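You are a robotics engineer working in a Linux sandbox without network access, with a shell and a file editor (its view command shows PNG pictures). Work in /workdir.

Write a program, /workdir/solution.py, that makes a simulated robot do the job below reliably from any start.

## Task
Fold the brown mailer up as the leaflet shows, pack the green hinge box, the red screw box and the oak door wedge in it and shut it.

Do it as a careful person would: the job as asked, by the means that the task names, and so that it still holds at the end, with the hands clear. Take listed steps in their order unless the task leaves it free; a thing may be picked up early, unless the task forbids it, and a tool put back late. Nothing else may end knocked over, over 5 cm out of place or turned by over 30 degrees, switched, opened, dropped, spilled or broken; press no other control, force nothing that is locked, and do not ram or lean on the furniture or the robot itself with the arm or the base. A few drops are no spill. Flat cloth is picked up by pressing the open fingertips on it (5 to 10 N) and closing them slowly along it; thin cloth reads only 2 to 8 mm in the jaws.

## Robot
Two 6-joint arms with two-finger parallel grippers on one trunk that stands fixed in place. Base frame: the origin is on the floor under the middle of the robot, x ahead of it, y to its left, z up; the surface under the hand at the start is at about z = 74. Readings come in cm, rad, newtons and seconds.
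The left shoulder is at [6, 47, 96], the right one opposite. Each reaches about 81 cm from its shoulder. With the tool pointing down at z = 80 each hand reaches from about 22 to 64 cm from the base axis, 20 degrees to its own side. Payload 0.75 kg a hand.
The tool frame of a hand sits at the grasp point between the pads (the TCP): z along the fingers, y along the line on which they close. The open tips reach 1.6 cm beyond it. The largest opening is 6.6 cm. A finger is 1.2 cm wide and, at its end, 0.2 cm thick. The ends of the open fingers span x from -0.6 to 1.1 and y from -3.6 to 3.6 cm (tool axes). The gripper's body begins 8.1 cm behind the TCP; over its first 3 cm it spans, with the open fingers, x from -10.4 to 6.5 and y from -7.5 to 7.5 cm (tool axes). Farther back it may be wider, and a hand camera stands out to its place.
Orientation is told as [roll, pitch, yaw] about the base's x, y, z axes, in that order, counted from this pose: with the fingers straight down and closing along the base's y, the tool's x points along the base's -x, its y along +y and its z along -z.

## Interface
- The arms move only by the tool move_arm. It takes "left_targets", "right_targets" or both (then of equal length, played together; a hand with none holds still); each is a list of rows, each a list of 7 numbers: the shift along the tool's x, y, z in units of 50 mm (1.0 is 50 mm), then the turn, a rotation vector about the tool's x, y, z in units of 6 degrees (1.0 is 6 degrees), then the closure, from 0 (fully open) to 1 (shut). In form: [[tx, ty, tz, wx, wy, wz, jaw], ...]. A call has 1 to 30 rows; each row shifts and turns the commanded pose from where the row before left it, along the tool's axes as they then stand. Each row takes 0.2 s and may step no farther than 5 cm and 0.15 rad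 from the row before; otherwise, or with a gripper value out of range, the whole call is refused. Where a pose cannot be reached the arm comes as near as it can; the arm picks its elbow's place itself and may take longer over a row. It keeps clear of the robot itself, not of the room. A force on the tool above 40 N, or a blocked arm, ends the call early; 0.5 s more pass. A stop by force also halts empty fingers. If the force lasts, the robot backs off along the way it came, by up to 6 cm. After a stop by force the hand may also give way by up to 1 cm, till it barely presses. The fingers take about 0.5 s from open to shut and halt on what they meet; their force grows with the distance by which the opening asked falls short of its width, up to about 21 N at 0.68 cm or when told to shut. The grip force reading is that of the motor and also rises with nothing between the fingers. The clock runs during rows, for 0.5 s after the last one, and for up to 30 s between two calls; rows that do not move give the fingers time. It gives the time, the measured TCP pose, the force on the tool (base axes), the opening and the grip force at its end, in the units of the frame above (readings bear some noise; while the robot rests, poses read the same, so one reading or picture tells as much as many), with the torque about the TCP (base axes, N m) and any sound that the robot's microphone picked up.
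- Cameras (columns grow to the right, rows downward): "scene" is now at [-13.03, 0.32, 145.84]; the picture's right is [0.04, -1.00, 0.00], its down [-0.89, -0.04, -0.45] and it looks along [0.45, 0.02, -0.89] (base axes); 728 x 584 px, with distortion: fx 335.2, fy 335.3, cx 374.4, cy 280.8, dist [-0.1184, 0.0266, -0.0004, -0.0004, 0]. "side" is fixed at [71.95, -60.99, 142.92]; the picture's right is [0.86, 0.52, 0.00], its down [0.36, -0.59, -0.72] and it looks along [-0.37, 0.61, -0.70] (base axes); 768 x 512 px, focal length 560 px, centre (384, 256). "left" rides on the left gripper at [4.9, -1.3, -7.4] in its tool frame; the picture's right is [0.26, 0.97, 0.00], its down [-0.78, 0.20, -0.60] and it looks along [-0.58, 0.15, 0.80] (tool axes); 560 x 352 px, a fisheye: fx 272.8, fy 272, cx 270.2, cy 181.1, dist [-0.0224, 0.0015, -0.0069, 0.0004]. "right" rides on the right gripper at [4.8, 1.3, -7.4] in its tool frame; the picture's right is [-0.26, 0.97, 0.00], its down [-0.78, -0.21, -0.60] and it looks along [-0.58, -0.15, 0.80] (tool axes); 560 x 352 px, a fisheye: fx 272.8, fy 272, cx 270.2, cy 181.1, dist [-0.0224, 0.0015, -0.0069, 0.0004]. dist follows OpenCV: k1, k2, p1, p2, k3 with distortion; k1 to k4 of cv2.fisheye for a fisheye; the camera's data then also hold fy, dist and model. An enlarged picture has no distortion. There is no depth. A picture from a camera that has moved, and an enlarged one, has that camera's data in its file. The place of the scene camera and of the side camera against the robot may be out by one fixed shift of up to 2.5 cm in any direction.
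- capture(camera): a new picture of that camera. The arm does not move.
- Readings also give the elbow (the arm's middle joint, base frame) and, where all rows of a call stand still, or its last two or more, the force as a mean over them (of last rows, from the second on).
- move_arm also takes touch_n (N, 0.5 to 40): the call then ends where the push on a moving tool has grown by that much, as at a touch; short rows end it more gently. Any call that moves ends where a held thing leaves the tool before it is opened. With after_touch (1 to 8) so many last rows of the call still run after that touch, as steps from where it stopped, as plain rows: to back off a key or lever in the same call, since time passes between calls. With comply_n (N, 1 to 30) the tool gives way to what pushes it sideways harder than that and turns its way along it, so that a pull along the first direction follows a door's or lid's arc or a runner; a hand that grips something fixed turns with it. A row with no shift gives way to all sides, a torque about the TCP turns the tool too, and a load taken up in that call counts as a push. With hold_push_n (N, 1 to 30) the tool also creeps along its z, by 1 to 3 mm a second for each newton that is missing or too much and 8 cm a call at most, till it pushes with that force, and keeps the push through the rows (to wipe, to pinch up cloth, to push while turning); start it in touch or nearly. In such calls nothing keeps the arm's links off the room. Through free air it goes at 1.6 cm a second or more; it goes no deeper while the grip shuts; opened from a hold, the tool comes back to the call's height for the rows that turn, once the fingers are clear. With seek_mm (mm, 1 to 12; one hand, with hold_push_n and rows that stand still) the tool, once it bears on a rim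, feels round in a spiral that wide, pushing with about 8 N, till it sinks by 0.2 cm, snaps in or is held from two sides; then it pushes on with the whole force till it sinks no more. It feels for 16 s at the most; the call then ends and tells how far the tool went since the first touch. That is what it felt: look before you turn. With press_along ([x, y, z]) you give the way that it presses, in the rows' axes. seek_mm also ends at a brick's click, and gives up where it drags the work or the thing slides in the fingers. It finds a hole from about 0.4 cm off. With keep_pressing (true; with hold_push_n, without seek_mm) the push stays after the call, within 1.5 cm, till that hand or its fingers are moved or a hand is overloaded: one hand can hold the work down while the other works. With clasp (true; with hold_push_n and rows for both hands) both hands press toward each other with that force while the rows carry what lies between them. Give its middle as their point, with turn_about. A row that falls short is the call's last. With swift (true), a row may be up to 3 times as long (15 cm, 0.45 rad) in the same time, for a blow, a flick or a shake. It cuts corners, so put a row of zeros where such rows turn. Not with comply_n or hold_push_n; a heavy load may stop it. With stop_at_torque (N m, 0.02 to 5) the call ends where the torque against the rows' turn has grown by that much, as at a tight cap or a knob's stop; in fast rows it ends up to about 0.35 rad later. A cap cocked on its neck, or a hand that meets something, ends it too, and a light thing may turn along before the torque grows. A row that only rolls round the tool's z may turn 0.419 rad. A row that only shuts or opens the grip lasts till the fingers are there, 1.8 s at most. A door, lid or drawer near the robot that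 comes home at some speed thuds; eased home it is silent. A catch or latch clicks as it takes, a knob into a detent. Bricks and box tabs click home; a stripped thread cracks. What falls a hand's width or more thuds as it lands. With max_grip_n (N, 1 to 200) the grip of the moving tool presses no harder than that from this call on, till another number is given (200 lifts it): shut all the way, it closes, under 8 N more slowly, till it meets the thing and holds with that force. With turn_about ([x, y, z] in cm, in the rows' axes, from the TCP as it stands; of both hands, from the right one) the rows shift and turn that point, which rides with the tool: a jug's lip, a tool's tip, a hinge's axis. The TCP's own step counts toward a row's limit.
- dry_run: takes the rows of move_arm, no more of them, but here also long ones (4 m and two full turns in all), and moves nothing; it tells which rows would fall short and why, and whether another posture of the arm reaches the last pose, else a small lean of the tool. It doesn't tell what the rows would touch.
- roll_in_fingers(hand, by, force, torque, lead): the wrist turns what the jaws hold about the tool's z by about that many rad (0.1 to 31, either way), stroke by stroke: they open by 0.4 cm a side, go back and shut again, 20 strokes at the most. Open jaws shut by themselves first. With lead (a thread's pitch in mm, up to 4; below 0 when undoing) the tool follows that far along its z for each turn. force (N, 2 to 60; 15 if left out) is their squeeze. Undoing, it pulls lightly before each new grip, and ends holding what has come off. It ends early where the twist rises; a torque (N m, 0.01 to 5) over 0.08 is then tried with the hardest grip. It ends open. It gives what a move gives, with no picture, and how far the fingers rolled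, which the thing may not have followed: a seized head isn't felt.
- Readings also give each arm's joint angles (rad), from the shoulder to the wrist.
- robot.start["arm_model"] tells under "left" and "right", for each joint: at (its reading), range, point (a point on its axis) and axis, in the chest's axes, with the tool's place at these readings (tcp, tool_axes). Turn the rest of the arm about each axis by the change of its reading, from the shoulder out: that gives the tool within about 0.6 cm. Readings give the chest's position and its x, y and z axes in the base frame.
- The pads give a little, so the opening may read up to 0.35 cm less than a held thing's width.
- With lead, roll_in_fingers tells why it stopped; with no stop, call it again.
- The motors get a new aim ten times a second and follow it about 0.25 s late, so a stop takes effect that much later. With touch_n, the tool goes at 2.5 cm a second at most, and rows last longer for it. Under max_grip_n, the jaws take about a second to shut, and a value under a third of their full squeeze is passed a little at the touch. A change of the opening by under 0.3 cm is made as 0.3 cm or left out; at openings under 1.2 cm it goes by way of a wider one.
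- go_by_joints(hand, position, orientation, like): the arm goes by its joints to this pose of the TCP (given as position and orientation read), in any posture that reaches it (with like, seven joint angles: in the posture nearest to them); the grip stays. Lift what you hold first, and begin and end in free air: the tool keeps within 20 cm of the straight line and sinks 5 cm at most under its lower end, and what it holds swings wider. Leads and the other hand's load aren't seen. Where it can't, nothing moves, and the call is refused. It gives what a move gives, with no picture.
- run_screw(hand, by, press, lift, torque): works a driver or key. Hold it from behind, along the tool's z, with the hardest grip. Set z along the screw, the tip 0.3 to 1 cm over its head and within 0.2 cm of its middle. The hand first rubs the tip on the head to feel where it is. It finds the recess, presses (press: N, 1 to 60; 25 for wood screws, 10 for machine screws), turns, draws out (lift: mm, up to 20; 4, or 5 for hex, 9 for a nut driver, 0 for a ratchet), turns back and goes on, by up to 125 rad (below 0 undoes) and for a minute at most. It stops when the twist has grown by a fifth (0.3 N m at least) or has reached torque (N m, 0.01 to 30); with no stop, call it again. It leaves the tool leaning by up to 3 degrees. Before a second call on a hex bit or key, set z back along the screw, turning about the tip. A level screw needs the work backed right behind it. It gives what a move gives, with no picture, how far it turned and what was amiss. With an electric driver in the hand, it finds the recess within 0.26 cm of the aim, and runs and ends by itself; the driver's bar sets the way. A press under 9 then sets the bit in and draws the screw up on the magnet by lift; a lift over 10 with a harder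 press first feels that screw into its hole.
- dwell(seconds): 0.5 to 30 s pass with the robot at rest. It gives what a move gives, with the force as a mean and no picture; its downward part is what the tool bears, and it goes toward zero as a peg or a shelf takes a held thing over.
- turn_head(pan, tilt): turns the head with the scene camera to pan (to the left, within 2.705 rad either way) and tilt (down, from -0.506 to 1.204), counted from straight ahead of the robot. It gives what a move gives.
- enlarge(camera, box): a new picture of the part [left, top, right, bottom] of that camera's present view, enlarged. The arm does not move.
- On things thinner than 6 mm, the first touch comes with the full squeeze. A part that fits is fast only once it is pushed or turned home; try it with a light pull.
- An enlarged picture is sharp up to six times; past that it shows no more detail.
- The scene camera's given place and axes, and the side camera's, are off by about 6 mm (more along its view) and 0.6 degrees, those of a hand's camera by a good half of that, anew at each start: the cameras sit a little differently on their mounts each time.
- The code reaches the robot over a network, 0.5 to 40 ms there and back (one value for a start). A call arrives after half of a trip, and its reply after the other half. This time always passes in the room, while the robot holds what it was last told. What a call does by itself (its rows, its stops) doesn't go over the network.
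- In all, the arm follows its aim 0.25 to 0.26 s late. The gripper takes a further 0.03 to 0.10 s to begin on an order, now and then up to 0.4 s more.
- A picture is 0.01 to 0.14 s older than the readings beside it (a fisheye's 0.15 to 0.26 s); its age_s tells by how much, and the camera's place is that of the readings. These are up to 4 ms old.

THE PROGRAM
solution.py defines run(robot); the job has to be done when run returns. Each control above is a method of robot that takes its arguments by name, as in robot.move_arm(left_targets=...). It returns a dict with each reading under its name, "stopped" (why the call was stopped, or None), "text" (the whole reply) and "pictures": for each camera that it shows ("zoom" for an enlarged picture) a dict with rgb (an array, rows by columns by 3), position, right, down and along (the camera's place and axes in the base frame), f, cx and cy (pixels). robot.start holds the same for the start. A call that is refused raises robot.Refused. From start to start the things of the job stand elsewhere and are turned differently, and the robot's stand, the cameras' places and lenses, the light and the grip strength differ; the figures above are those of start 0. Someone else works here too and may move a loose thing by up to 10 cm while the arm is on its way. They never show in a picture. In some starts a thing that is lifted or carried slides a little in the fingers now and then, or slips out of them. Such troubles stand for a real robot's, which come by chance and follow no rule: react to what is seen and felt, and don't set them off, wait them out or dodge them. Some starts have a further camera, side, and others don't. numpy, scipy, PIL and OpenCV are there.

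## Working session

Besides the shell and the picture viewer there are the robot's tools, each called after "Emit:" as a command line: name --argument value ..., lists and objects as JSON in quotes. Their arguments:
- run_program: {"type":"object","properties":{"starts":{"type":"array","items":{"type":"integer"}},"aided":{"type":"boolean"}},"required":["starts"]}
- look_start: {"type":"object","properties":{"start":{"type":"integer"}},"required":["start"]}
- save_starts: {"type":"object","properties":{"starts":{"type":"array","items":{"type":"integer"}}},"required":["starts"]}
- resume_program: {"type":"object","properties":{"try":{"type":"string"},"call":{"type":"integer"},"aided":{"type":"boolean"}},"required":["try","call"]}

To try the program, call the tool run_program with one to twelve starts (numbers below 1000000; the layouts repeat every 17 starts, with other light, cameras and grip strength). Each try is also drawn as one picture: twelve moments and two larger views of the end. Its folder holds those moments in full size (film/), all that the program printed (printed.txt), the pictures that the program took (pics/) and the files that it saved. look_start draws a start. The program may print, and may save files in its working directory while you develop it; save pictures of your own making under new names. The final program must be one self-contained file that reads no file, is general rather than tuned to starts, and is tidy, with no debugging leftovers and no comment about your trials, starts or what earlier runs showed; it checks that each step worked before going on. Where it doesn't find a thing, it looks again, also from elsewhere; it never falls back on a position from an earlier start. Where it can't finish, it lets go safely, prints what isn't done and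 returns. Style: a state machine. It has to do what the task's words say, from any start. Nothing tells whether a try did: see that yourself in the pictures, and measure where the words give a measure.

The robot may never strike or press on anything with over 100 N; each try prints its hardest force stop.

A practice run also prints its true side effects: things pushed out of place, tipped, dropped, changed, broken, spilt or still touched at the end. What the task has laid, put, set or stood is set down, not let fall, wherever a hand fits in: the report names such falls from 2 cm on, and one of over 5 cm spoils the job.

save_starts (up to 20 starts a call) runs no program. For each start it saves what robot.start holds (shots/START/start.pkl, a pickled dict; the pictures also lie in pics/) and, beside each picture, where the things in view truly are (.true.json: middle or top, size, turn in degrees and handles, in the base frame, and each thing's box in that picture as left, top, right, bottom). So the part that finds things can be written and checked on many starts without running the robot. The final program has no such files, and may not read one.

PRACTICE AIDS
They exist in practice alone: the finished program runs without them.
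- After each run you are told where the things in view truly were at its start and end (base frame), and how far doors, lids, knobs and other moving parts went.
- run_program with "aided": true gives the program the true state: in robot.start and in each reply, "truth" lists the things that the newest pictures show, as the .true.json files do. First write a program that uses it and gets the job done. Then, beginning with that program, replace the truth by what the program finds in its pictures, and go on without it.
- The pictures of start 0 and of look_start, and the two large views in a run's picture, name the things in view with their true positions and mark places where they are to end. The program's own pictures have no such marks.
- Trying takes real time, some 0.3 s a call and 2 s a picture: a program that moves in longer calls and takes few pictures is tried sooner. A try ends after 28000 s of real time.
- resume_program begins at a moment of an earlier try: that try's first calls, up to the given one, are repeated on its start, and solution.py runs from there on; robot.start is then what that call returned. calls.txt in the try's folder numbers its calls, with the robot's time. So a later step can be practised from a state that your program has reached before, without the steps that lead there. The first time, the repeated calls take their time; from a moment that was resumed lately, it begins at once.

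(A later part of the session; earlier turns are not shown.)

Emit:
run_program --starts '[38,64,66,50,36,37,41,42,43,45]'

```text
start 38: the program ran to its end; ended at 1086 s after 610 calls; force stops 0; side effects: none; picture: runs/086_start38/film.png
truly, at the start (base frame, cm): brown mailer middle [35.0, -6.9, 74.1], turned -73.0 degrees; green hinge box middle [48.1, 24.5, 74.9], turned -3.0 degrees; brown mailer inside top [35.4, -6.7, 74.3], turned -73.0 degrees; red screw box middle [53.1, -33.1, 74.9], turned 8.0 degrees; oak door wedge middle [51.8, -24.4, 74.9], turned -90.0 degrees; brown mailer left wall top middle [30.3, 8.7, 74.1], turned to 0.0 degrees (shut 90.0, open 0.0); brown mailer left outer wall middle [31.3, 5.3, 74.1], turned to -0.0 degrees (shut 90.0, open 0.0); brown mailer left back ear middle [39.9, 6.9, 74.1], turned to 0.0 degrees (shut 90.0, open 0.0); brown mailer left inner wall middle [29.3, 12.0, 74.1], turned to 0.0 degrees (shut 90.0, open 0.0); brown mailer left front ear middle [23.3, 1.9, 74.1], turned to -0.0 degrees (shut 90.0, open 0.0); brown mailer left lid wing middle [48.6, 8.5, 74.1], turned to 0.0 degrees (shut 90.0, open 0.0); brown mailer back wall middle [43.4, -4.3, 74.1], turned to -0.0 degrees (shut 90.0, open 0.0); brown mailer right inner wall middle [40.7, -25.7, 74.1], turned to 0.0 degrees (shut 90.0, open 0.0); brown mailer right wall top middle [39.7, -22.4, 74.1], turned to 0.0 degrees (shut 90.0, open 0.0); brown mailer front wall middle [26.6, -9.4, 74.1], turned to 0.0 degrees (shut 90.0, open 0.0); brown mailer lid middle [51.7, -1.8, 74.1], turned to -0.0 degrees (shut 90.0, open 0.0)
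truly, at the end (base frame, cm): brown mailer middle [36.5, -1.3, 74.1], turned -92.0 degrees; green hinge box middle [37.2, 3.4, 75.2], turned 178.0 degrees; brown mailer inside top [36.9, -1.3, 74.3], turned -92.0 degrees; red screw box middle [36.6, -2.2, 75.2], turned 178.0 degrees; oak door wedge middle [36.6, -7.0, 75.2], turned 179.0 degrees; brown mailer right wall top middle [36.2, -10.6, 80.5], turned to 88.4 degrees (shut 90.0, open 0.0); brown mailer right front ear middle [33.1, -10.5, 77.2], turned to 89.5 degrees (shut 90.0, open 0.0); brown mailer right outer wall middle [36.2, -10.9, 77.3], turned to 89.6 degrees (shut 90.0, open 0.0); brown mailer right inner wall middle [36.3, -10.2, 77.4], turned to 91.5 degrees (shut 90.0, open 0.0); brown mailer right lid wing middle [36.4, -9.8, 77.9], turned to 88.4 degrees (shut 90.0, open 0.0); brown mailer left wall top middle [36.7, 8.0, 80.5], turned to 88.6 degrees (shut 90.0, open 0.0); brown mailer right back ear middle [39.3, -10.7, 77.1], turned to 89.5 degrees (shut 90.0, open 0.0); brown mailer left front ear middle [33.6, 8.0, 77.2], turned to 89.5 degrees (shut 90.0, open 0.0); brown mailer left outer wall middle [36.7, 8.3, 77.3], turned to 89.6 degrees (shut 90.0, open 0.0); brown mailer left inner wall middle [36.7, 7.6, 77.4], turned to 90.8 degrees (shut 90.0, open 0.0); brown mailer left lid wing middle [36.8, 7.2, 77.9], turned to 89.0 degrees (shut 90.0, open 0.0)
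truly, parts that move: brown mailer left wall top turns from 90 (shut) to 0 (open) degrees: 0 at the start, -0.5 to 89.5 on the way, 88.6 at the end; brown mailer left outer wall turns from 90 (shut) to 0 (open) degrees: -0 at the start, -0.1 to 90.4 on the way, 89.6 at the end; brown mailer left back ear turns from 90 (shut) to 0 (open) degrees: 0 at the start, -31.8 to 155.5 on the way, 89.5 at the end; brown mailer left inner wall turns from 90 (shut) to 0 (open) degrees: 0 at the start, 0 to 112.5 on the way, 90.8 at the end; brown mailer left front ear turns from 90 (shut) to 0 (open) degrees: -0 at the start, -29.7 to 147 on the way, 89.5 at the end; brown mailer left lid wing turns from 90 (shut) to 0 (open) degrees: 0 at the start, -14.8 to 91.5 on the way, 89 at the end; brown mailer back wall turns from 90 (shut) to 0 (open) degrees: -0 at the start, -0 to 149.2 on the way, 91 at the end; brown mailer right inner wall turns from 90 (shut) to 0 (open) degrees: 0 at the start, 0 to 109.4 on the way, 91.5 at the end

start 64: the program ran to its end; ended at 1138 s after 674 calls; force stops 0; side effects: none; picture: runs/086_start64/film.png
truly, at the start (base frame, cm): brown mailer middle [41.3, 3.1, 74.1], turned 33.0 degrees; green hinge box middle [38.4, 38.8, 74.9], turned 142.0 degrees; brown mailer inside top [41.0, 3.5, 74.3], turned 33.0 degrees; red screw box middle [38.4, -31.0, 74.9], turned 125.0 degrees; oak door wedge middle [54.3, -29.0, 74.9], turned -35.0 degrees; brown mailer back wall middle [36.4, 10.5, 74.1], turned to -0.0 degrees (shut 90.0, open 0.0); brown mailer lid middle [31.7, 17.7, 74.1], turned to -0.0 degrees (shut 90.0, open 0.0); brown mailer left back ear middle [26.7, 4.0, 74.1], turned to 0.0 degrees (shut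 90.0, open 0.0); brown mailer left lid wing middle [22.7, 11.9, 74.1], turned to -0.0 degrees (shut 90.0, open 0.0); brown mailer right back ear middle [46.4, 16.8, 74.1], turned to 0.0 degrees (shut 90.0, open 0.0); brown mailer left outer wall middle [30.6, -3.8, 74.1], turned to -0.0 degrees (shut 90.0, open 0.0); brown mailer right lid wing middle [40.7, 23.7, 74.1], turned to 0.0 degrees (shut 90.0, open 0.0); brown mailer tuck flap middle [27.2, 24.7, 74.1], turned to -0.0 degrees (shut 90.0, open 0.0); brown mailer left wall top middle [27.7, -5.7, 74.1], turned to -0.0 degrees (shut 90.0, open 0.0); brown mailer right outer wall middle [51.9, 10.1, 74.1], turned to -0.0 degrees (shut 90.0, open 0.0); brown mailer front wall middle [46.0, -4.2, 74.1], turned to 0.0 degrees (shut 90.0, open 0.0)
truly, at the end (base frame, cm): brown mailer middle [36.1, -1.3, 74.1], turned -90.0 degrees; green hinge box middle [36.7, 3.2, 75.2], turned 0.0 degrees; brown mailer inside top [36.5, -1.3, 74.3], turned -90.0 degrees; red screw box middle [36.6, -2.3, 75.2], turned 0.0 degrees; oak door wedge middle [36.1, -7.0, 75.2], turned -179.0 degrees; brown mailer right wall top middle [36.1, -10.6, 80.5], turned to 88.4 degrees (shut 90.0, open 0.0); brown mailer right front ear middle [33.0, -10.6, 77.2], turned to 89.5 degrees (shut 90.0, open 0.0); brown mailer right outer wall middle [36.1, -10.9, 77.3], turned to 89.6 degrees (shut 90.0, open 0.0); brown mailer right inner wall middle [36.1, -10.2, 77.4], turned to 91.6 degrees (shut 90.0, open 0.0); brown mailer left wall top middle [36.2, 8.0, 80.5], turned to 89.0 degrees (shut 90.0, open 0.0); brown mailer right lid wing middle [36.3, -9.8, 77.9], turned to 88.3 degrees (shut 90.0, open 0.0); brown mailer right back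 ear middle [39.2, -10.6, 77.1], turned to 89.5 degrees (shut 90.0, open 0.0); brown mailer left front ear middle [33.0, 8.0, 77.2], turned to 89.5 degrees (shut 90.0, open 0.0); brown mailer left outer wall middle [36.2, 8.3, 77.3], turned to 89.6 degrees (shut 90.0, open 0.0); brown mailer left inner wall middle [36.1, 7.6, 77.4], turned to 90.4 degrees (shut 90.0, open 0.0); brown mailer left lid wing middle [36.3, 7.2, 77.9], turned to 89.0 degrees (shut 90.0, open 0.0)
truly, parts that move: brown mailer back wall turns from 90 (shut) to 0 (open) degrees: -0 at the start, -0.1 to 149.9 on the way, 91 at the end; brown mailer lid turns from 90 (shut) to 0 (open) degrees: -0 at the start, -44.6 to 91.5 on the way, 91.5 at the end; brown mailer left back ear turns from 90 (shut) to 0 (open) degrees: 0 at the start, -34.3 to 154.3 on the way, 89.5 at the end; brown mailer left lid wing turns from 90 (shut) to 0 (open) degrees: -0 at the start, -15.4 to 91.4 on the way, 89 at the end; brown mailer right back ear turns from 90 (shut) to 0 (open) degrees: 0 at the start, -20.5 to 151 on the way, 89.5 at the end; brown mailer left outer wall turns from 90 (shut) to 0 (open) degrees: -0 at the start, -0.1 to 90.4 on the way, 89.6 at the end; brown mailer right lid wing turns from 90 (shut) to 0 (open) degrees: 0 at the start, 0 to 91.4 on the way, 88.3 at the end; brown mailer tuck flap turns from 90 (shut) to 0 (open) degrees: -0 at the start, -1.1 to 108.8 on the way, 88.1 at the end
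pack: the thing has slipped out

start 66: the program ran to its end; ended at 1116 s after 640 calls; force stops 0; side effects: none; picture: runs/086_start66/film.png
truly, at the start (base frame, cm): brown mailer middle [35.2, 7.9, 74.1], turned 147.0 degrees; green hinge box middle [34.0, 33.8, 74.9], turned 51.0 degrees; brown mailer inside top [35.0, 7.6, 74.3], turned 147.0 degrees; red screw box middle [32.0, -36.4, 74.9], turned -125.0 degrees; oak door wedge middle [46.5, -27.6, 74.9], turned -62.0 degrees; brown mailer left lid wing middle [34.6, -12.6, 74.1], turned to 0.0 degrees (shut 90.0, open 0.0); brown mailer lid middle [25.6, -6.6, 74.1], turned to -0.0 degrees (shut 90.0, open 0.0); brown mailer tuck flap middle [21.0, -13.5, 74.1], turned to -0.0 degrees (shut 90.0, open 0.0); brown mailer left back ear middle [40.2, -5.8, 74.1], turned to 0.0 degrees (shut 90.0, open 0.0); brown mailer front wall middle [40.0, 15.3, 74.1], turned to 0.0 degrees (shut 90.0, open 0.0); brown mailer right outer wall middle [24.6, 15.0, 74.1], turned to -0.0 degrees (shut 90.0, open 0.0); brown mailer right front ear middle [30.2, 21.6, 74.1], turned to -0.0 degrees (shut 90.0, open 0.0); brown mailer back wall middle [30.3, 0.6, 74.1], turned to -0.0 degrees (shut 90.0, open 0.0); brown mailer right wall top middle [21.6, 16.9, 74.1], turned to -0.0 degrees (shut 90.0, open 0.0); brown mailer right back ear middle [20.6, 7.2, 74.1], turned to 0.0 degrees (shut 90.0, open 0.0); brown mailer right inner wall middle [18.8, 18.8, 74.1], turned to 0.0 degrees (shut 90.0, open 0.0)
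truly, at the end (base frame, cm): brown mailer middle [37.4, -0.9, 74.1], turned -90.0 degrees; brown mailer inside top [37.8, -0.9, 74.3], turned -90.0 degrees; red screw box middle [37.7, -2.0, 75.2], turned -180.0 degrees; oak door wedge middle [37.4, -6.7, 75.2], turned 179.0 degrees; brown mailer right wall top middle [37.3, -10.1, 80.5], turned to 88.2 degrees (shut 90.0, open 0.0); brown mailer right front ear middle [34.2, -10.1, 77.2], turned to 89.5 degrees (shut 90.0, open 0.0); brown mailer right outer wall middle [37.3, -10.5, 77.3], turned to 89.6 degrees (shut 90.0, open 0.0); brown mailer right inner wall middle [37.3, -9.8, 77.4], turned to 92.0 degrees (shut 90.0, open 0.0); brown mailer right lid wing middle [37.5, -9.4, 77.9], turned to 88.1 degrees (shut 90.0, open 0.0); brown mailer left wall top middle [37.5, 8.4, 80.5], turned to 87.8 degrees (shut 90.0, open 0.0); brown mailer right back ear middle [40.4, -10.1, 77.1], turned to 89.5 degrees (shut 90.0, open 0.0); brown mailer left front ear middle [34.3, 8.4, 77.2], turned to 89.5 degrees (shut 90.0, open 0.0); brown mailer left outer wall middle [37.5, 8.7, 77.3], turned to 89.6 degrees (shut 90.0, open 0.0); brown mailer left inner wall middle [37.5, 8.0, 77.4], turned to 91.6 degrees (shut 90.0, open 0.0); brown mailer left lid wing middle [37.6, 7.6, 77.9], turned to 89.0 degrees (shut 90.0, open 0.0); brown mailer left back ear middle [40.6, 8.4, 77.1], turned to 89.5 degrees (shut 90.0, open 0.0)
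truly, parts that move: brown mailer left lid wing turns from 90 (shut) to 0 (open) degrees: 0 at the start, -13.2 to 91.6 on the way, 89 at the end; brown mailer lid turns from 90 (shut) to 0 (open) degrees: -0 at the start, -44.5 to 91.5 on the way, 91.5 at the end; brown mailer tuck flap turns from 90 (shut) to 0 (open) degrees: -0 at the start, -1.1 to 113.4 on the way, 88.1 at the end; brown mailer left back ear turns from 90 (shut) to 0 (open) degrees: 0 at the start, -33.7 to 152.3 on the way, 89.5 at the end; brown mailer front wall turns from 90 (shut) to 0 (open) degrees: 0 at the start, 0 to 147.1 on the way, 89.4 at the end; brown mailer right outer wall turns from 90 (shut) to 0 (open) degrees: -0 at the start, -0 to 90.4 on the way, 89.6 at the end; brown mailer right front ear turns from 90 (shut) to 0 (open) degrees: -0 at the start, -29.1 to 152.2 on the way, 89.5 at the end; brown mailer back wall turns from 90 (shut) to 0 (open) degrees: -0 at the start, -0.1 to 149.7 on the way, 90.9 at the end
survey: the mailer is not to be seen

start 50: the program ran to its end; ended at 1345 s after 761 calls; force stops 0; side effects: none; picture: runs/086_start50/film.png
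truly, at the start (base frame, cm): brown mailer middle [25.1, -4.5, 74.1], turned -87.0 degrees; green hinge box middle [40.8, 31.1, 74.9], turned 30.0 degrees; brown mailer inside top [25.5, -4.4, 74.3], turned -87.0 degrees; red screw box middle [24.1, -42.5, 74.9], turned -18.0 degrees; oak door wedge middle [36.5, -33.3, 74.9], turned -63.0 degrees; brown mailer left back ear middle [33.1, 7.7, 74.1], turned to 0.0 degrees (shut 90.0, open 0.0); brown mailer left lid wing middle [42.0, 7.3, 74.1], turned to 0.0 degrees (shut 90.0, open 0.0); brown mailer back wall middle [33.9, -4.0, 74.1], turned to -0.0 degrees (shut 90.0, open 0.0); brown mailer left outer wall middle [24.4, 8.3, 74.1], turned to -0.0 degrees (shut 90.0, open 0.0); brown mailer lid middle [42.6, -3.5, 74.1], turned to -0.0 degrees (shut 90.0, open 0.0); brown mailer left wall top middle [24.2, 11.7, 74.1], turned to 0.0 degrees (shut 90.0, open 0.0); brown mailer left inner wall middle [24.0, 15.2, 74.1], turned to 0.0 degrees (shut 90.0, open 0.0); brown mailer tuck flap middle [50.8, -3.0, 74.1], turned to -0.0 degrees (shut 90.0, open 0.0); brown mailer left front ear middle [15.8, 6.8, 74.1], turned to -0.0 degrees (shut 90.0, open 0.0); brown mailer right back ear middle [34.4, -15.7, 74.1], turned to 0.0 degrees (shut 90.0, open 0.0); brown mailer front wall middle [16.4, -5.0, 74.1], turned to -0.0 degrees (shut 90.0, open 0.0)
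truly, at the end (base frame, cm): brown mailer middle [36.2, -0.5, 74.1], turned -90.0 degrees; green hinge box middle [36.6, 4.3, 75.2], turned 0.0 degrees; brown mailer inside top [36.6, -0.5, 74.3], turned -90.0 degrees; red screw box middle [36.2, -1.4, 75.2], turned -180.0 degrees; oak door wedge middle [36.2, -6.1, 75.2], turned 179.0 degrees; brown mailer right wall top middle [36.1, -9.8, 80.5], turned to 88.9 degrees (shut 90.0, open 0.0); brown mailer right front ear middle [32.9, -9.8, 77.2], turned to 89.5 degrees (shut 90.0, open 0.0); brown mailer right outer wall middle [36.1, -10.1, 77.3], turned to 89.6 degrees (shut 90.0, open 0.0); brown mailer left wall top middle [36.2, 8.8, 80.5], turned to 86.9 degrees (shut 90.0, open 0.0); brown mailer right inner wall middle [36.1, -9.5, 77.4], turned to 91.5 degrees (shut 90.0, open 0.0); brown mailer right lid wing middle [36.2, -9.1, 77.9], turned to 88.0 degrees (shut 90.0, open 0.0); brown mailer left front ear middle [33.0, 8.8, 77.2], turned to 89.5 degrees (shut 90.0, open 0.0); brown mailer right back ear middle [39.2, -9.8, 77.1], turned to 89.5 degrees (shut 90.0, open 0.0); brown mailer left outer wall middle [36.2, 9.1, 77.3], turned to 89.6 degrees (shut 90.0, open 0.0); brown mailer left inner wall middle [36.2, 8.4, 77.4], turned to 92.5 degrees (shut 90.0, open 0.0); brown mailer left lid wing middle [36.3, 8.0, 77.9], turned to 89.0 degrees (shut 90.0, open 0.0)
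truly, parts that move: brown mailer left back ear turns from 90 (shut) to 0 (open) degrees: 0 at the start, -32.5 to 153 on the way, 89.5 at the end; brown mailer left lid wing turns from 90 (shut) to 0 (open) degrees: 0 at the start, -14.3 to 92.4 on the way, 89 at the end; brown mailer back wall turns from 90 (shut) to 0 (open) degrees: -0 at the start, -0 to 149.4 on the way, 90.4 at the end; brown mailer left outer wall turns from 90 (shut) to 0 (open) degrees: -0 at the start, -0.1 to 90.4 on the way, 89.6 at the end; brown mailer lid turns from 90 (shut) to 0 (open) degrees: -0 at the start, -44 to 91.5 on the way, 91.5 at the end; brown mailer left wall top turns from 90 (shut) to 0 (open) degrees: 0 at the start, -0.5 to 88.5 on the way, 86.9 at the end; brown mailer left inner wall turns from 90 (shut) to 0 (open) degrees: 0 at the start, 0 to 109.7 on the way, 92.5 at the end; brown mailer tuck flap turns from 90 (shut) to 0 (open) degrees: -0 at the start, -1.1 to 110.3 on the way, 88.1 at the end
calibrate: the hands' cameras did not see enough of the blank
set_aside: the jaws missed the oak door wedge
inspect: the mailer does not look as it should
search: the mailer does not look as it should

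start 36: the program ran to its end; ended at 1037 s after 563 calls; force stops 0; side effects: none; picture: runs/086_start36/film.png
truly, at the start (base frame, cm): brown mailer middle [33.5, -12.2, 74.1], turned -72.0 degrees; green hinge box middle [35.2, 24.6, 74.9], turned -57.0 degrees; brown mailer inside top [33.9, -12.1, 74.3], turned -72.0 degrees; red screw box middle [56.3, -50.2, 74.9], turned -22.0 degrees; oak door wedge middle [28.8, -42.9, 74.9], turned -35.0 degrees; brown mailer left outer wall middle [29.5, -0.1, 74.1], turned to -0.0 degrees (shut 90.0, open 0.0); brown mailer left wall top middle [28.4, 3.2, 74.1], turned to 0.0 degrees (shut 90.0, open 0.0); brown mailer left front ear middle [21.6, -3.8, 74.1], turned to -0.0 degrees (shut 90.0, open 0.0); brown mailer left inner wall middle [27.4, 6.5, 74.1], turned to 0.0 degrees (shut 90.0, open 0.0); brown mailer left back ear middle [38.1, 1.6, 74.1], turned to 0.0 degrees (shut 90.0, open 0.0); brown mailer front wall middle [25.1, -15.0, 74.1], turned to 0.0 degrees (shut 90.0, open 0.0); brown mailer back wall middle [41.9, -9.5, 74.1], turned to -0.0 degrees (shut 90.0, open 0.0); brown mailer left lid wing middle [46.7, 3.5, 74.1], turned to 0.0 degrees (shut 90.0, open 0.0); brown mailer right front ear middle [28.9, -26.1, 74.1], turned to -0.0 degrees (shut 90.0, open 0.0); brown mailer right inner wall middle [39.6, -30.9, 74.1], turned to 0.0 degrees (shut 90.0, open 0.0); brown mailer right wall top middle [38.5, -27.7, 74.1], turned to 0.0 degrees (shut 90.0, open 0.0)
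truly, at the end (base frame, cm): brown mailer middle [36.0, -0.7, 74.1], turned -90.0 degrees; green hinge box middle [36.7, 3.9, 75.2], turned -179.0 degrees; brown mailer inside top [36.4, -0.7, 74.3], turned -90.0 degrees; red screw box middle [36.1, -1.7, 75.2], turned -180.0 degrees; oak door wedge middle [36.1, -6.7, 75.2], turned 175.0 degrees; brown mailer right wall top middle [36.0, -10.0, 80.5], turned to 88.5 degrees (shut 90.0, open 0.0); brown mailer right front ear middle [32.8, -10.0, 77.2], turned to 89.5 degrees (shut 90.0, open 0.0); brown mailer right outer wall middle [36.0, -10.3, 77.3], turned to 89.6 degrees (shut 90.0, open 0.0); brown mailer right inner wall middle [36.0, -9.6, 77.4], turned to 91.3 degrees (shut 90.0, open 0.0); brown mailer left wall top middle [36.1, 8.6, 80.5], turned to 88.3 degrees (shut 90.0, open 0.0); brown mailer right lid wing middle [36.1, -9.2, 77.9], turned to 88.6 degrees (shut 90.0, open 0.0); brown mailer left front ear middle [32.9, 8.6, 77.2], turned to 89.5 degrees (shut 90.0, open 0.0); brown mailer left outer wall middle [36.1, 8.9, 77.3], turned to 89.6 degrees (shut 90.0, open 0.0); brown mailer left inner wall middle [36.1, 8.2, 77.4], turned to 91.0 degrees (shut 90.0, open 0.0); brown mailer left lid wing middle [36.2, 7.8, 77.9], turned to 89.0 degrees (shut 90.0, open 0.0); brown mailer left back ear middle [39.1, 8.5, 77.1], turned to 89.5 degrees (shut 90.0, open 0.0)
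truly, parts that move: brown mailer left outer wall turns from 90 (shut) to 0 (open) degrees: -0 at the start, -0 to 90.4 on the way, 89.6 at the end; brown mailer left wall top turns from 90 (shut) to 0 (open) degrees: 0 at the start, 0 to 89.6 on the way, 88.3 at the end; brown mailer left front ear turns from 90 (shut) to 0 (open) degrees: -0 at the start, -27.9 to 150.8 on the way, 89.5 at the end; brown mailer left inner wall turns from 90 (shut) to 0 (open) degrees: 0 at the start, -0.1 to 110.6 on the way, 91 at the end; brown mailer left back ear turns from 90 (shut) to 0 (open) degrees: 0 at the start, -31.4 to 154.5 on the way, 89.5 at the end; brown mailer front wall turns from 90 (shut) to 0 (open) degrees: 0 at the start, 0 to 147.1 on the way, 89.3 at the end; brown mailer back wall turns from 90 (shut) to 0 (open) degrees: -0 at the start, -0 to 149 on the way, 91 at the end; brown mailer left lid wing turns from 90 (shut) to 0 (open) degrees: 0 at the start, -13.3 to 90.8 on the way, 89 at the end

start 37: the program ran to its end; ended at 1096 s after 613 calls; force stops 0; side effects: none; picture: runs/086_start37/film.png
truly, at the start (base frame, cm): brown mailer middle [30.2, -7.9, 74.1], turned -69.0 degrees; green hinge box middle [38.0, 30.5, 74.9], turned 81.0 degrees; brown mailer inside top [30.6, -7.8, 74.3], turned -69.0 degrees; red screw box middle [24.0, -28.1, 74.9], turned 94.0 degrees; oak door wedge middle [51.1, -32.6, 74.9], turned 99.0 degrees; brown mailer left back ear middle [34.1, 6.2, 74.1], turned to 0.0 degrees (shut 90.0, open 0.0); brown mailer left lid wing middle [42.7, 8.4, 74.1], turned to 0.0 degrees (shut 90.0, open 0.0); brown mailer left outer wall middle [25.6, 4.0, 74.1], turned to -0.0 degrees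 (shut 90.0, open 0.0); brown mailer back wall middle [38.4, -4.8, 74.1], turned to -0.0 degrees (shut 90.0, open 0.0); brown mailer left wall top middle [24.4, 7.3, 74.1], turned to 0.0 degrees (shut 90.0, open 0.0); brown mailer left inner wall middle [23.2, 10.5, 74.1], turned to 0.0 degrees (shut 90.0, open 0.0); brown mailer lid middle [46.5, -1.7, 74.1], turned to -0.0 degrees (shut 90.0, open 0.0); brown mailer left front ear middle [17.9, 0.0, 74.1], turned to -0.0 degrees (shut 90.0, open 0.0); brown mailer right inner wall middle [37.2, -26.3, 74.1], turned to 0.0 degrees (shut 90.0, open 0.0); brown mailer tuck flap middle [54.2, 1.3, 74.1], turned to -0.0 degrees (shut 90.0, open 0.0); brown mailer front wall middle [22.0, -11.0, 74.1], turned to 0.0 degrees (shut 90.0, open 0.0)
truly, at the end (base frame, cm): brown mailer middle [36.6, -0.9, 74.1], turned -91.0 degrees; green hinge box middle [37.6, 3.8, 75.2], turned -1.0 degrees; brown mailer inside top [37.0, -0.9, 74.3], turned -91.0 degrees; red screw box middle [36.5, -1.9, 75.2], turned -2.0 degrees; oak door wedge middle [36.2, -6.5, 75.2], turned 0.0 degrees; brown mailer right wall top middle [36.4, -10.1, 80.5], turned to 89.1 degrees (shut 90.0, open 0.0); brown mailer right front ear middle [33.2, -10.0, 77.2], turned to 89.5 degrees (shut 90.0, open 0.0); brown mailer right outer wall middle [36.4, -10.5, 77.3], turned to 89.6 degrees (shut 90.0, open 0.0); brown mailer right inner wall middle [36.4, -9.8, 77.4], turned to 91.0 degrees (shut 90.0, open 0.0); brown mailer right lid wing middle [36.5, -9.4, 77.9], turned to 88.2 degrees (shut 90.0, open 0.0); brown mailer left wall top middle [36.8, 8.4, 80.5], turned to 88.5 degrees (shut 90.0, open 0.0); brown mailer right back ear middle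 [39.5, -10.2, 77.1], turned to 89.5 degrees (shut 90.0, open 0.0); brown mailer left front ear middle [33.6, 8.5, 77.2], turned to 89.5 degrees (shut 90.0, open 0.0); brown mailer left outer wall middle [36.8, 8.7, 77.3], turned to 89.6 degrees (shut 90.0, open 0.0); brown mailer left inner wall middle [36.8, 8.0, 77.4], turned to 90.9 degrees (shut 90.0, open 0.0); brown mailer left lid wing middle [36.9, 7.6, 77.9], turned to 89.0 degrees (shut 90.0, open 0.0)
truly, parts that move: brown mailer left back ear turns from 90 (shut) to 0 (open) degrees: 0 at the start, -32.5 to 152.8 on the way, 89.5 at the end; brown mailer left lid wing turns from 90 (shut) to 0 (open) degrees: 0 at the start, -12.6 to 90.8 on the way, 89 at the end; brown mailer left outer wall turns from 90 (shut) to 0 (open) degrees: -0 at the start, -0.1 to 90.4 on the way, 89.6 at the end; brown mailer back wall turns from 90 (shut) to 0 (open) degrees: -0 at the start, -0 to 149.5 on the way, 91 at the end; brown mailer left wall top turns from 90 (shut) to 0 (open) degrees: 0 at the start, -0.5 to 89.7 on the way, 88.5 at the end; brown mailer left inner wall turns from 90 (shut) to 0 (open) degrees: 0 at the start, 0 to 108.4 on the way, 90.9 at the end; brown mailer lid turns from 90 (shut) to 0 (open) degrees: -0 at the start, -44.3 to 91.5 on the way, 91.5 at the end; brown mailer left front ear turns from 90 (shut) to 0 (open) degrees: -0 at the start, -34.2 to 148.7 on the way, 89.5 at the end

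start 41: the program ran to its end; ended at 1073 s after 600 calls; force stops 0; side effects: none; picture: runs/086_start41/film.png
truly, at the start (base frame, cm): brown mailer middle [33.9, 0.9, 74.1], turned -67.0 degrees; green hinge box middle [41.0, 29.5, 74.9], turned 27.0 degrees; brown mailer inside top [34.2, 1.0, 74.3], turned -67.0 degrees; red screw box middle [38.5, -29.4, 74.9], turned -124.0 degrees; oak door wedge middle [39.0, -42.3, 74.9], turned -84.0 degrees; brown mailer right inner wall middle [41.5, -17.3, 74.1], turned to 0.0 degrees (shut 90.0, open 0.0); brown mailer right wall top middle [40.2, -14.1, 74.1], turned to 0.0 degrees (shut 90.0, open 0.0); brown mailer left outer wall middle [28.9, 12.6, 74.1], turned to -0.0 degrees (shut 90.0, open 0.0); brown mailer front wall middle [25.8, -2.5, 74.1], turned to 0.0 degrees (shut 90.0, open 0.0); brown mailer left front ear middle [21.3, 8.3, 74.1], turned to -0.0 degrees (shut 90.0, open 0.0); brown mailer left wall top middle [27.6, 15.8, 74.1], turned to 0.0 degrees (shut 90.0, open 0.0); brown mailer right outer wall middle [38.8, -10.9, 74.1], turned to -0.0 degrees (shut 90.0, open 0.0); brown mailer right front ear middle [30.4, -13.3, 74.1], turned to -0.0 degrees (shut 90.0, open 0.0); brown mailer left back ear middle [37.3, 15.0, 74.1], turned to 0.0 degrees (shut 90.0, open 0.0); brown mailer back wall middle [42.0, 4.3, 74.1], turned to -0.0 degrees (shut 90.0, open 0.0); brown mailer left inner wall middle [26.3, 19.0, 74.1], turned to 0.0 degrees (shut 90.0, open 0.0)
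truly, at the end (base frame, cm): brown mailer middle [36.5, -1.0, 74.1], turned -90.0 degrees; green hinge box middle [36.5, 3.5, 75.2], turned 0.0 degrees; brown mailer inside top [36.9, -1.0, 74.3], turned -90.0 degrees; red screw box middle [36.8, -2.1, 75.2], turned 179.0 degrees; oak door wedge middle [36.8, -7.0, 75.2], turned -179.0 degrees; brown mailer right wall top middle [36.4, -10.3, 80.4], turned to 90.5 degrees (shut 90.0, open 0.0); brown mailer right front ear middle [33.2, -10.3, 77.2], turned to 89.5 degrees (shut 90.0, open 0.0); brown mailer right outer wall middle [36.4, -10.6, 77.3], turned to 89.6 degrees (shut 90.0, open 0.0); brown mailer right inner wall middle [36.4, -9.9, 77.3], turned to 88.9 degrees (shut 90.0, open 0.0); brown mailer right lid wing middle [36.5, -9.5, 77.9], turned to 89.0 degrees (shut 90.0, open 0.0); brown mailer left wall top middle [36.5, 8.2, 80.5], turned to 86.8 degrees (shut 90.0, open 0.0); brown mailer right back ear middle [39.5, -10.3, 77.1], turned to 89.5 degrees (shut 90.0, open 0.0); brown mailer left front ear middle [33.4, 8.3, 77.2], turned to 89.5 degrees (shut 90.0, open 0.0); brown mailer left outer wall middle [36.5, 8.6, 77.3], turned to 89.6 degrees (shut 90.0, open 0.0); brown mailer left inner wall middle [36.5, 7.9, 77.4], turned to 92.6 degrees (shut 90.0, open 0.0); brown mailer left lid wing middle [36.7, 7.5, 77.9], turned to 89.0 degrees (shut 90.0, open 0.0)
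truly, parts that move: brown mailer right inner wall turns from 90 (shut) to 0 (open) degrees: 0 at the start, -0.1 to 108.4 on the way, 88.9 at the end; brown mailer right wall top turns from 90 (shut) to 0 (open) degrees: 0 at the start, 0 to 90.9 on the way, 90.5 at the end; brown mailer left outer wall turns from 90 (shut) to 0 (open) degrees: -0 at the start, -0.1 to 90.4 on the way, 89.6 at the end; brown mailer front wall turns from 90 (shut) to 0 (open) degrees: 0 at the start, 0 to 148.6 on the way, 89.5 at the end; brown mailer left front ear turns from 90 (shut) to 0 (open) degrees: -0 at the start, -34.1 to 146.3 on the way, 89.5 at the end; brown mailer left wall top turns from 90 (shut) to 0 (open) degrees: 0 at the start, -0.3 to 87.2 on the way, 86.8 at the end; brown mailer right outer wall turns from 90 (shut) to 0 (open) degrees: -0 at the start, -0 to 90.4 on the way, 89.6 at the end; brown mailer right front ear turns from 90 (shut) to 0 (open) degrees: -0 at the start, -39.6 to 148.1 on the way, 89.5 at the end

start 42: the program ran to its end; ended at 1067 s after 602 calls; force stops 0; side effects: none; picture: runs/086_start42/film.png
truly, at the start (base frame, cm): brown mailer middle [30.6, -17.4, 74.1], turned -56.0 degrees; green hinge box middle [29.1, 25.2, 74.9], turned 167.0 degrees; brown mailer inside top [30.9, -17.2, 74.3], turned -56.0 degrees; red screw box middle [41.7, -42.2, 74.9], turned 121.0 degrees; oak door wedge middle [29.1, -48.5, 74.9], turned 144.0 degrees; brown mailer left back ear middle [31.1, -2.8, 74.1], turned to 0.0 degrees (shut 90.0, open 0.0); brown mailer left outer wall middle [23.4, -6.9, 74.1], turned to -0.0 degrees (shut 90.0, open 0.0); brown mailer left wall top middle [21.4, -4.0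, 74.1], turned to 0.0 degrees (shut 90.0, open 0.0); brown mailer left inner wall middle [19.5, -1.2, 74.1], turned to 0.0 degrees (shut 90.0, open 0.0); brown mailer back wall middle [37.9, -12.4, 74.1], turned to -0.0 degrees (shut 90.0, open 0.0); brown mailer left lid wing middle [38.9, 1.4, 74.1], turned to 0.0 degrees (shut 90.0, open 0.0); brown mailer left front ear middle [16.8, -12.6, 74.1], turned to -0.0 degrees (shut 90.0, open 0.0); brown mailer lid middle [45.0, -7.5, 74.1], turned to -0.0 degrees (shut 90.0, open 0.0); brown mailer front wall middle [23.4, -22.3, 74.1], turned to 0.0 degrees (shut 90.0, open 0.0); brown mailer tuck flap middle [51.8, -2.8, 74.1], turned to -0.0 degrees (shut 90.0, open 0.0); brown mailer right back ear middle [44.4, -22.2, 74.1], turned to 0.0 degrees (shut 90.0, open 0.0)
truly, at the end (base frame, cm): brown mailer middle [37.2, -1.0, 74.1], turned -90.0 degrees; green hinge box middle [37.6, 3.9, 75.2], turned 0.0 degrees; brown mailer inside top [37.6, -1.0, 74.3], turned -90.0 degrees; red screw box middle [37.2, -1.8, 75.2], turned 0.0 degrees; oak door wedge middle [37.4, -6.4, 75.2], turned 1.0 degrees; brown mailer right wall top middle [37.1, -10.3, 80.5], turned to 88.9 degrees (shut 90.0, open 0.0); brown mailer right front ear middle [33.9, -10.2, 77.2], turned to 89.5 degrees (shut 90.0, open 0.0); brown mailer right outer wall middle [37.1, -10.6, 77.3], turned to 89.6 degrees (shut 90.0, open 0.0); brown mailer left wall top middle [37.2, 8.3, 80.5], turned to 89.6 degrees (shut 90.0, open 0.0); brown mailer right inner wall middle [37.1, -9.9, 77.4], turned to 90.9 degrees (shut 90.0, open 0.0); brown mailer right lid wing middle [37.2, -9.5, 77.9], turned to 88.6 degrees (shut 90.0, open 0.0); brown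 mailer right back ear middle [40.2, -10.3, 77.1], turned to 89.5 degrees (shut 90.0, open 0.0); brown mailer left front ear middle [34.1, 8.3, 77.2], turned to 89.5 degrees (shut 90.0, open 0.0); brown mailer left outer wall middle [37.3, 8.6, 77.3], turned to 89.6 degrees (shut 90.0, open 0.0); brown mailer left inner wall middle [37.2, 7.9, 77.4], turned to 89.8 degrees (shut 90.0, open 0.0); brown mailer left lid wing middle [37.4, 7.5, 77.9], turned to 89.0 degrees (shut 90.0, open 0.0)
truly, parts that move: brown mailer left back ear turns from 90 (shut) to 0 (open) degrees: 0 at the start, -34.2 to 156.4 on the way, 89.5 at the end; brown mailer left outer wall turns from 90 (shut) to 0 (open) degrees: -0 at the start, -0.1 to 90.2 on the way, 89.6 at the end; brown mailer left wall top turns from 90 (shut) to 0 (open) degrees: 0 at the start, -0.2 to 94 on the way, 89.6 at the end; brown mailer left inner wall turns from 90 (shut) to 0 (open) degrees: 0 at the start, 0 to 109.2 on the way, 89.8 at the end; brown mailer back wall turns from 90 (shut) to 0 (open) degrees: -0 at the start, -0 to 149.6 on the way, 90.9 at the end; brown mailer left lid wing turns from 90 (shut) to 0 (open) degrees: 0 at the start, -13.2 to 91 on the way, 89 at the end; brown mailer left front ear turns from 90 (shut) to 0 (open) degrees: -0 at the start, -31.2 to 149.1 on the way, 89.5 at the end; brown mailer lid turns from 90 (shut) to 0 (open) degrees: -0 at the start, -44.9 to 91.5 on the way, 91.5 at the end
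set_aside: the jaws missed the green hinge box

start 43: the program ran to its end; ended at 1062 s after 586 calls; force stops 0; side effects: none; picture: runs/086_start43/film.png
truly, at the start (base frame, cm): brown mailer middle [30.3, -3.5, 74.1], turned -62.0 degrees; green hinge box middle [38.0, 28.5, 74.9], turned -155.0 degrees; brown mailer inside top [30.6, -3.3, 74.3], turned -62.0 degrees; red screw box middle [35.1, -29.3, 74.9], turned -1.0 degrees; oak door wedge middle [29.4, -40.3, 74.9], turned 103.0 degrees; brown mailer left back ear middle [32.5, 10.9, 74.1], turned to 0.0 degrees (shut 90.0, open 0.0); brown mailer back wall middle [38.1, 0.6, 74.1], turned to -0.0 degrees (shut 90.0, open 0.0); brown mailer left lid wing middle [40.7, 14.2, 74.1], turned to 0.0 degrees (shut 90.0, open 0.0); brown mailer lid middle [45.7, 4.6, 74.1], turned to -0.0 degrees (shut 90.0, open 0.0); brown mailer left outer wall middle [24.3, 7.8, 74.1], turned to -0.0 degrees (shut 90.0, open 0.0); brown mailer left wall top middle [22.7, 10.9, 74.1], turned to 0.0 degrees (shut 90.0, open 0.0); brown mailer left inner wall middle [21.1, 13.9, 74.1], turned to 0.0 degrees (shut 90.0, open 0.0); brown mailer tuck flap middle [53.0, 8.5, 74.1], turned to -0.0 degrees (shut 90.0, open 0.0); brown mailer right back ear middle [43.4, -9.8, 74.1], turned to 0.0 degrees (shut 90.0, open 0.0); brown mailer left front ear middle [17.1, 2.9, 74.1], turned to -0.0 degrees (shut 90.0, open 0.0); brown mailer front wall middle [22.5, -7.6, 74.1], turned to 0.0 degrees (shut 90.0, open 0.0)
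truly, at the end (base frame, cm): brown mailer middle [37.2, -1.0, 74.1], turned -90.0 degrees; green hinge box middle [37.8, 3.7, 75.2], turned 179.0 degrees; brown mailer inside top [37.6, -1.0, 74.3], turned -90.0 degrees; red screw box middle [37.3, -1.9, 75.2], turned 179.0 degrees; oak door wedge middle [37.5, -6.3, 75.2], turned 1.0 degrees; brown mailer right wall top middle [37.1, -10.3, 80.5], turned to 88.4 degrees (shut 90.0, open 0.0); brown mailer right front ear middle [34.0, -10.2, 77.2], turned to 89.5 degrees (shut 90.0, open 0.0); brown mailer right outer wall middle [37.1, -10.6, 77.3], turned to 89.6 degrees (shut 90.0, open 0.0); brown mailer right inner wall middle [37.1, -9.9, 77.4], turned to 91.2 degrees (shut 90.0, open 0.0); brown mailer left wall top middle [37.2, 8.3, 80.5], turned to 88.2 degrees (shut 90.0, open 0.0); brown mailer right lid wing middle [37.3, -9.5, 77.9], turned to 88.8 degrees (shut 90.0, open 0.0); brown mailer right back ear middle [40.2, -10.3, 77.1], turned to 89.5 degrees (shut 90.0, open 0.0); brown mailer left front ear middle [34.0, 8.3, 77.2], turned to 89.5 degrees (shut 90.0, open 0.0); brown mailer left outer wall middle [37.2, 8.6, 77.3], turned to 89.6 degrees (shut 90.0, open 0.0); brown mailer left inner wall middle [37.2, 7.9, 77.4], turned to 91.1 degrees (shut 90.0, open 0.0); brown mailer left lid wing middle [37.3, 7.5, 77.9], turned to 89.0 degrees (shut 90.0, open 0.0)
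truly, parts that move: brown mailer left back ear turns from 90 (shut) to 0 (open) degrees: 0 at the start, -32.4 to 153.5 on the way, 89.5 at the end; brown mailer back wall turns from 90 (shut) to 0 (open) degrees: -0 at the start, -0 to 149.3 on the way, 91 at the end; brown mailer left lid wing turns from 90 (shut) to 0 (open) degrees: 0 at the start, -13.5 to 90.4 on the way, 89 at the end; brown mailer lid turns from 90 (shut) to 0 (open) degrees: -0 at the start, -44.3 to 91.5 on the way, 91.5 at the end; brown mailer left outer wall turns from 90 (shut) to 0 (open) degrees: -0 at the start, -0.1 to 90.4 on the way, 89.6 at the end; brown mailer left wall top turns from 90 (shut) to 0 (open) degrees: 0 at the start, -0.4 to 89.6 on the way, 88.2 at the end; brown mailer left inner wall turns from 90 (shut) to 0 (open) degrees: 0 at the start, 0 to 109 on the way, 91.1 at the end; brown mailer tuck flap turns from 90 (shut) to 0 (open) degrees: -0 at the start, -1.1 to 113.2 on the way, 88.1 at the end

start 45: the program ran to its end; ended at 1061 s after 596 calls; force stops 0; side effects: none; picture: runs/086_start45/film.png
truly, at the start (base frame, cm): brown mailer middle [33.0, -2.6, 74.1], turned -102.0 degrees; green hinge box middle [23.7, 29.1, 74.9], turned 166.0 degrees; brown mailer inside top [33.4, -2.7, 74.3], turned -102.0 degrees; red screw box middle [52.8, -38.0, 74.9], turned -134.0 degrees; oak door wedge middle [38.0, -35.9, 74.9], turned -71.0 degrees; brown mailer front wall middle [24.4, -0.7, 74.1], turned to 0.0 degrees (shut 90.0, open 0.0); brown mailer left front ear middle [27.1, 10.7, 74.1], turned to -0.0 degrees (shut 90.0, open 0.0); brown mailer right inner wall middle [28.8, -21.8, 74.1], turned to 0.0 degrees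 (shut 90.0, open 0.0); brown mailer left outer wall middle [35.8, 9.9, 74.1], turned to -0.0 degrees (shut 90.0, open 0.0); brown mailer right back ear middle [38.9, -15.9, 74.1], turned to 0.0 degrees (shut 90.0, open 0.0); brown mailer right wall top middle [29.5, -18.4, 74.1], turned to 0.0 degrees (shut 90.0, open 0.0); brown mailer left wall top middle [36.5, 13.3, 74.1], turned to 0.0 degrees (shut 90.0, open 0.0); brown mailer right lid wing middle [47.8, -16.9, 74.1], turned to 0.0 degrees (shut 90.0, open 0.0); brown mailer back wall middle [41.6, -4.5, 74.1], turned to -0.0 degrees (shut 90.0, open 0.0); brown mailer left inner wall middle [37.3, 16.6, 74.1], turned to 0.0 degrees (shut 90.0, open 0.0); brown mailer left back ear middle [44.0, 7.0, 74.1], turned to 0.0 degrees (shut 90.0, open 0.0)
truly, at the end (base frame, cm): brown mailer middle [36.1, -1.1, 74.1], turned -90.0 degrees; green hinge box middle [37.2, 3.9, 75.2], turned 0.0 degrees; brown mailer inside top [36.5, -1.1, 74.3], turned -90.0 degrees; red screw box middle [36.6, -1.8, 75.2], turned -180.0 degrees; oak door wedge middle [36.4, -6.3, 75.2], turned 179.0 degrees; brown mailer right wall top middle [36.2, -10.3, 80.5], turned to 88.4 degrees (shut 90.0, open 0.0); brown mailer right front ear middle [33.0, -10.4, 77.2], turned to 89.5 degrees (shut 90.0, open 0.0); brown mailer right outer wall middle [36.2, -10.7, 77.3], turned to 89.6 degrees (shut 90.0, open 0.0); brown mailer right inner wall middle [36.2, -10.0, 77.4], turned to 92.0 degrees (shut 90.0, open 0.0); brown mailer left wall top middle [36.1, 8.2, 80.5], turned to 89.3 degrees (shut 90.0, open 0.0); brown mailer right lid wing middle [36.3, -9.6, 77.9], turned to 88.0 degrees (shut 90.0, open 0.0); brown mailer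 right back ear middle [39.3, -10.3, 77.1], turned to 89.5 degrees (shut 90.0, open 0.0); brown mailer left front ear middle [32.9, 8.2, 77.2], turned to 89.5 degrees (shut 90.0, open 0.0); brown mailer left outer wall middle [36.1, 8.5, 77.3], turned to 89.6 degrees (shut 90.0, open 0.0); brown mailer left inner wall middle [36.1, 7.8, 77.4], turned to 90.0 degrees (shut 90.0, open 0.0); brown mailer left lid wing middle [36.2, 7.4, 77.9], turned to 89.0 degrees (shut 90.0, open 0.0)
truly, parts that move: brown mailer front wall turns from 90 (shut) to 0 (open) degrees: 0 at the start, 0 to 154.2 on the way, 89.3 at the end; brown mailer left front ear turns from 90 (shut) to 0 (open) degrees: -0 at the start, -55.9 to 144.3 on the way, 89.5 at the end; brown mailer right inner wall turns from 90 (shut) to 0 (open) degrees: 0 at the start, -0.2 to 109.8 on the way, 92 at the end; brown mailer left outer wall turns from 90 (shut) to 0 (open) degrees: -0 at the start, -0.1 to 90.4 on the way, 89.6 at the end; brown mailer right back ear turns from 90 (shut) to 0 (open) degrees: 0 at the start, -19.5 to 154.3 on the way, 89.5 at the end; brown mailer right wall top turns from 90 (shut) to 0 (open) degrees: 0 at the start, -0.2 to 88.8 on the way, 88.4 at the end; brown mailer left wall top turns from 90 (shut) to 0 (open) degrees: 0 at the start, -0.1 to 90.5 on the way, 89.3 at the end; brown mailer right lid wing turns from 90 (shut) to 0 (open) degrees: 0 at the start, -0.9 to 92.4 on the way, 88 at the end
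```

View /workdir/runs/086_start66/film.png

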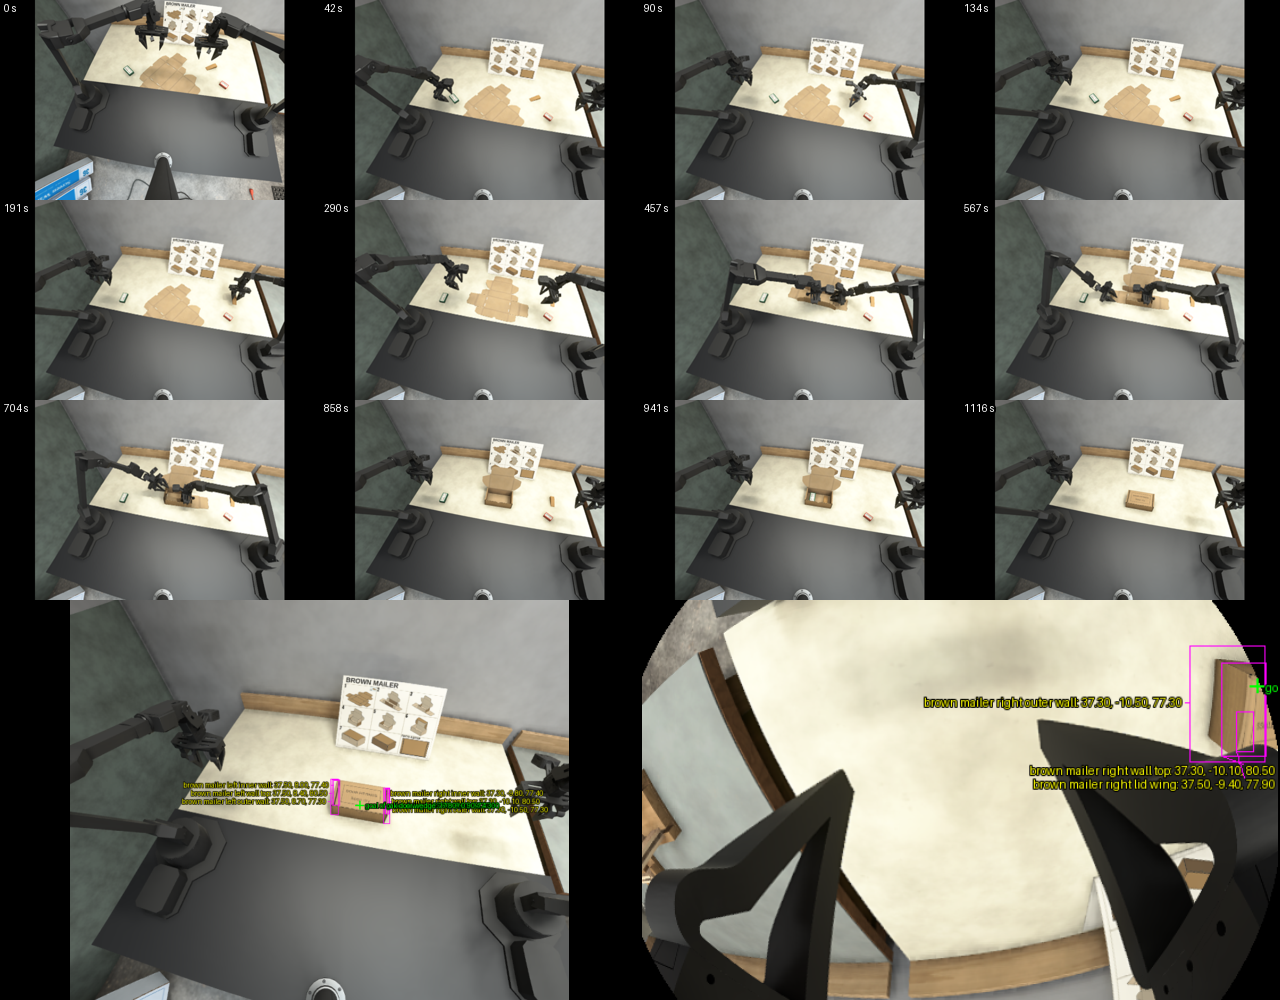

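```bash
cd /workdir; cp solution.py old/solution_086.py; ls runs/086_start66 runs/086_start66/film; ls runs/086_start66/pics | grep png | tail -50 | tr '\n' ' '; cat mont.py
```

```text
runs/086_start66:
calls.txt
film
film.png
pics
printed.txt
solution.py

runs/086_start66/film:
00_0s.png
01_42s.png
02_90s.png
03_134s.png
04_191s.png
05_290s.png
06_457s.png
07_567s.png
08_704s.png
09_858s.png
10_941s.png
11_1116s.png
527_zoom.png 529_zoom.png 535_left.png 536_right.png 537_zoom.png 539_zoom.png 545_left.png 546_right.png 547_zoom.png 549_scene.png 552_left.png 560_zoom.png 568_scene.png 571_left.png 572_right.png 573_zoom.png 575_scene.png 578_right.png 586_zoom.png 595_scene.png 598_left.png 599_right.png 600_zoom.png 602_scene.png 605_left.png 608_right.png 616_zoom.png 624_scene.png 627_left.png 628_right.png 629_zoom.png 631_zoom.png 643_left.png 644_right.png 645_zoom.png 647_zoom.png 649_zoom.png 661_left.png 662_right.png 663_zoom.png 665_zoom.png 667_zoom.png 675_left.png 676_right.png 677_zoom.png 679_zoom.png 681_zoom.png 689_left.png 690_right.png 691_zoom.png import sys,cv2,numpy as np
def mont(files,out,cols=2,w=700):
    ims=[]
    for f in files:
        i=cv2.imread(f) if isinstance(f,str) else f
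        i=cv2.resize(i,(w,int(i.shape[0]*w/i.shape[1])),interpolation=cv2.INTER_AREA if i.shape[1]>w else cv2.INTER_CUBIC)
        if isinstance(f,str): cv2.putText(i,f.split('/')[-1][:-4],(4,16),0,0.5,(0,0,255),1)
        ims.append(i)
    rows=[]
    for k in range(0,len(ims),cols):
        r=ims[k:k+cols]; h=max(i.shape[0] for i in r)
        r=[np.vstack([i,np.zeros((h-i.shape[0],w,3),np.uint8)]) for i in r]
        while len(r)<cols: r.append(np.zeros((h,w,3),np.uint8))
        rows.append(np.hstack(r))
    cv2.imwrite(out,np.vstack(rows))
if __name__=='__main__':
    mont(sys.argv[4:],sys.argv[1],int(sys.argv[2]),int(sys.argv[3]))
```

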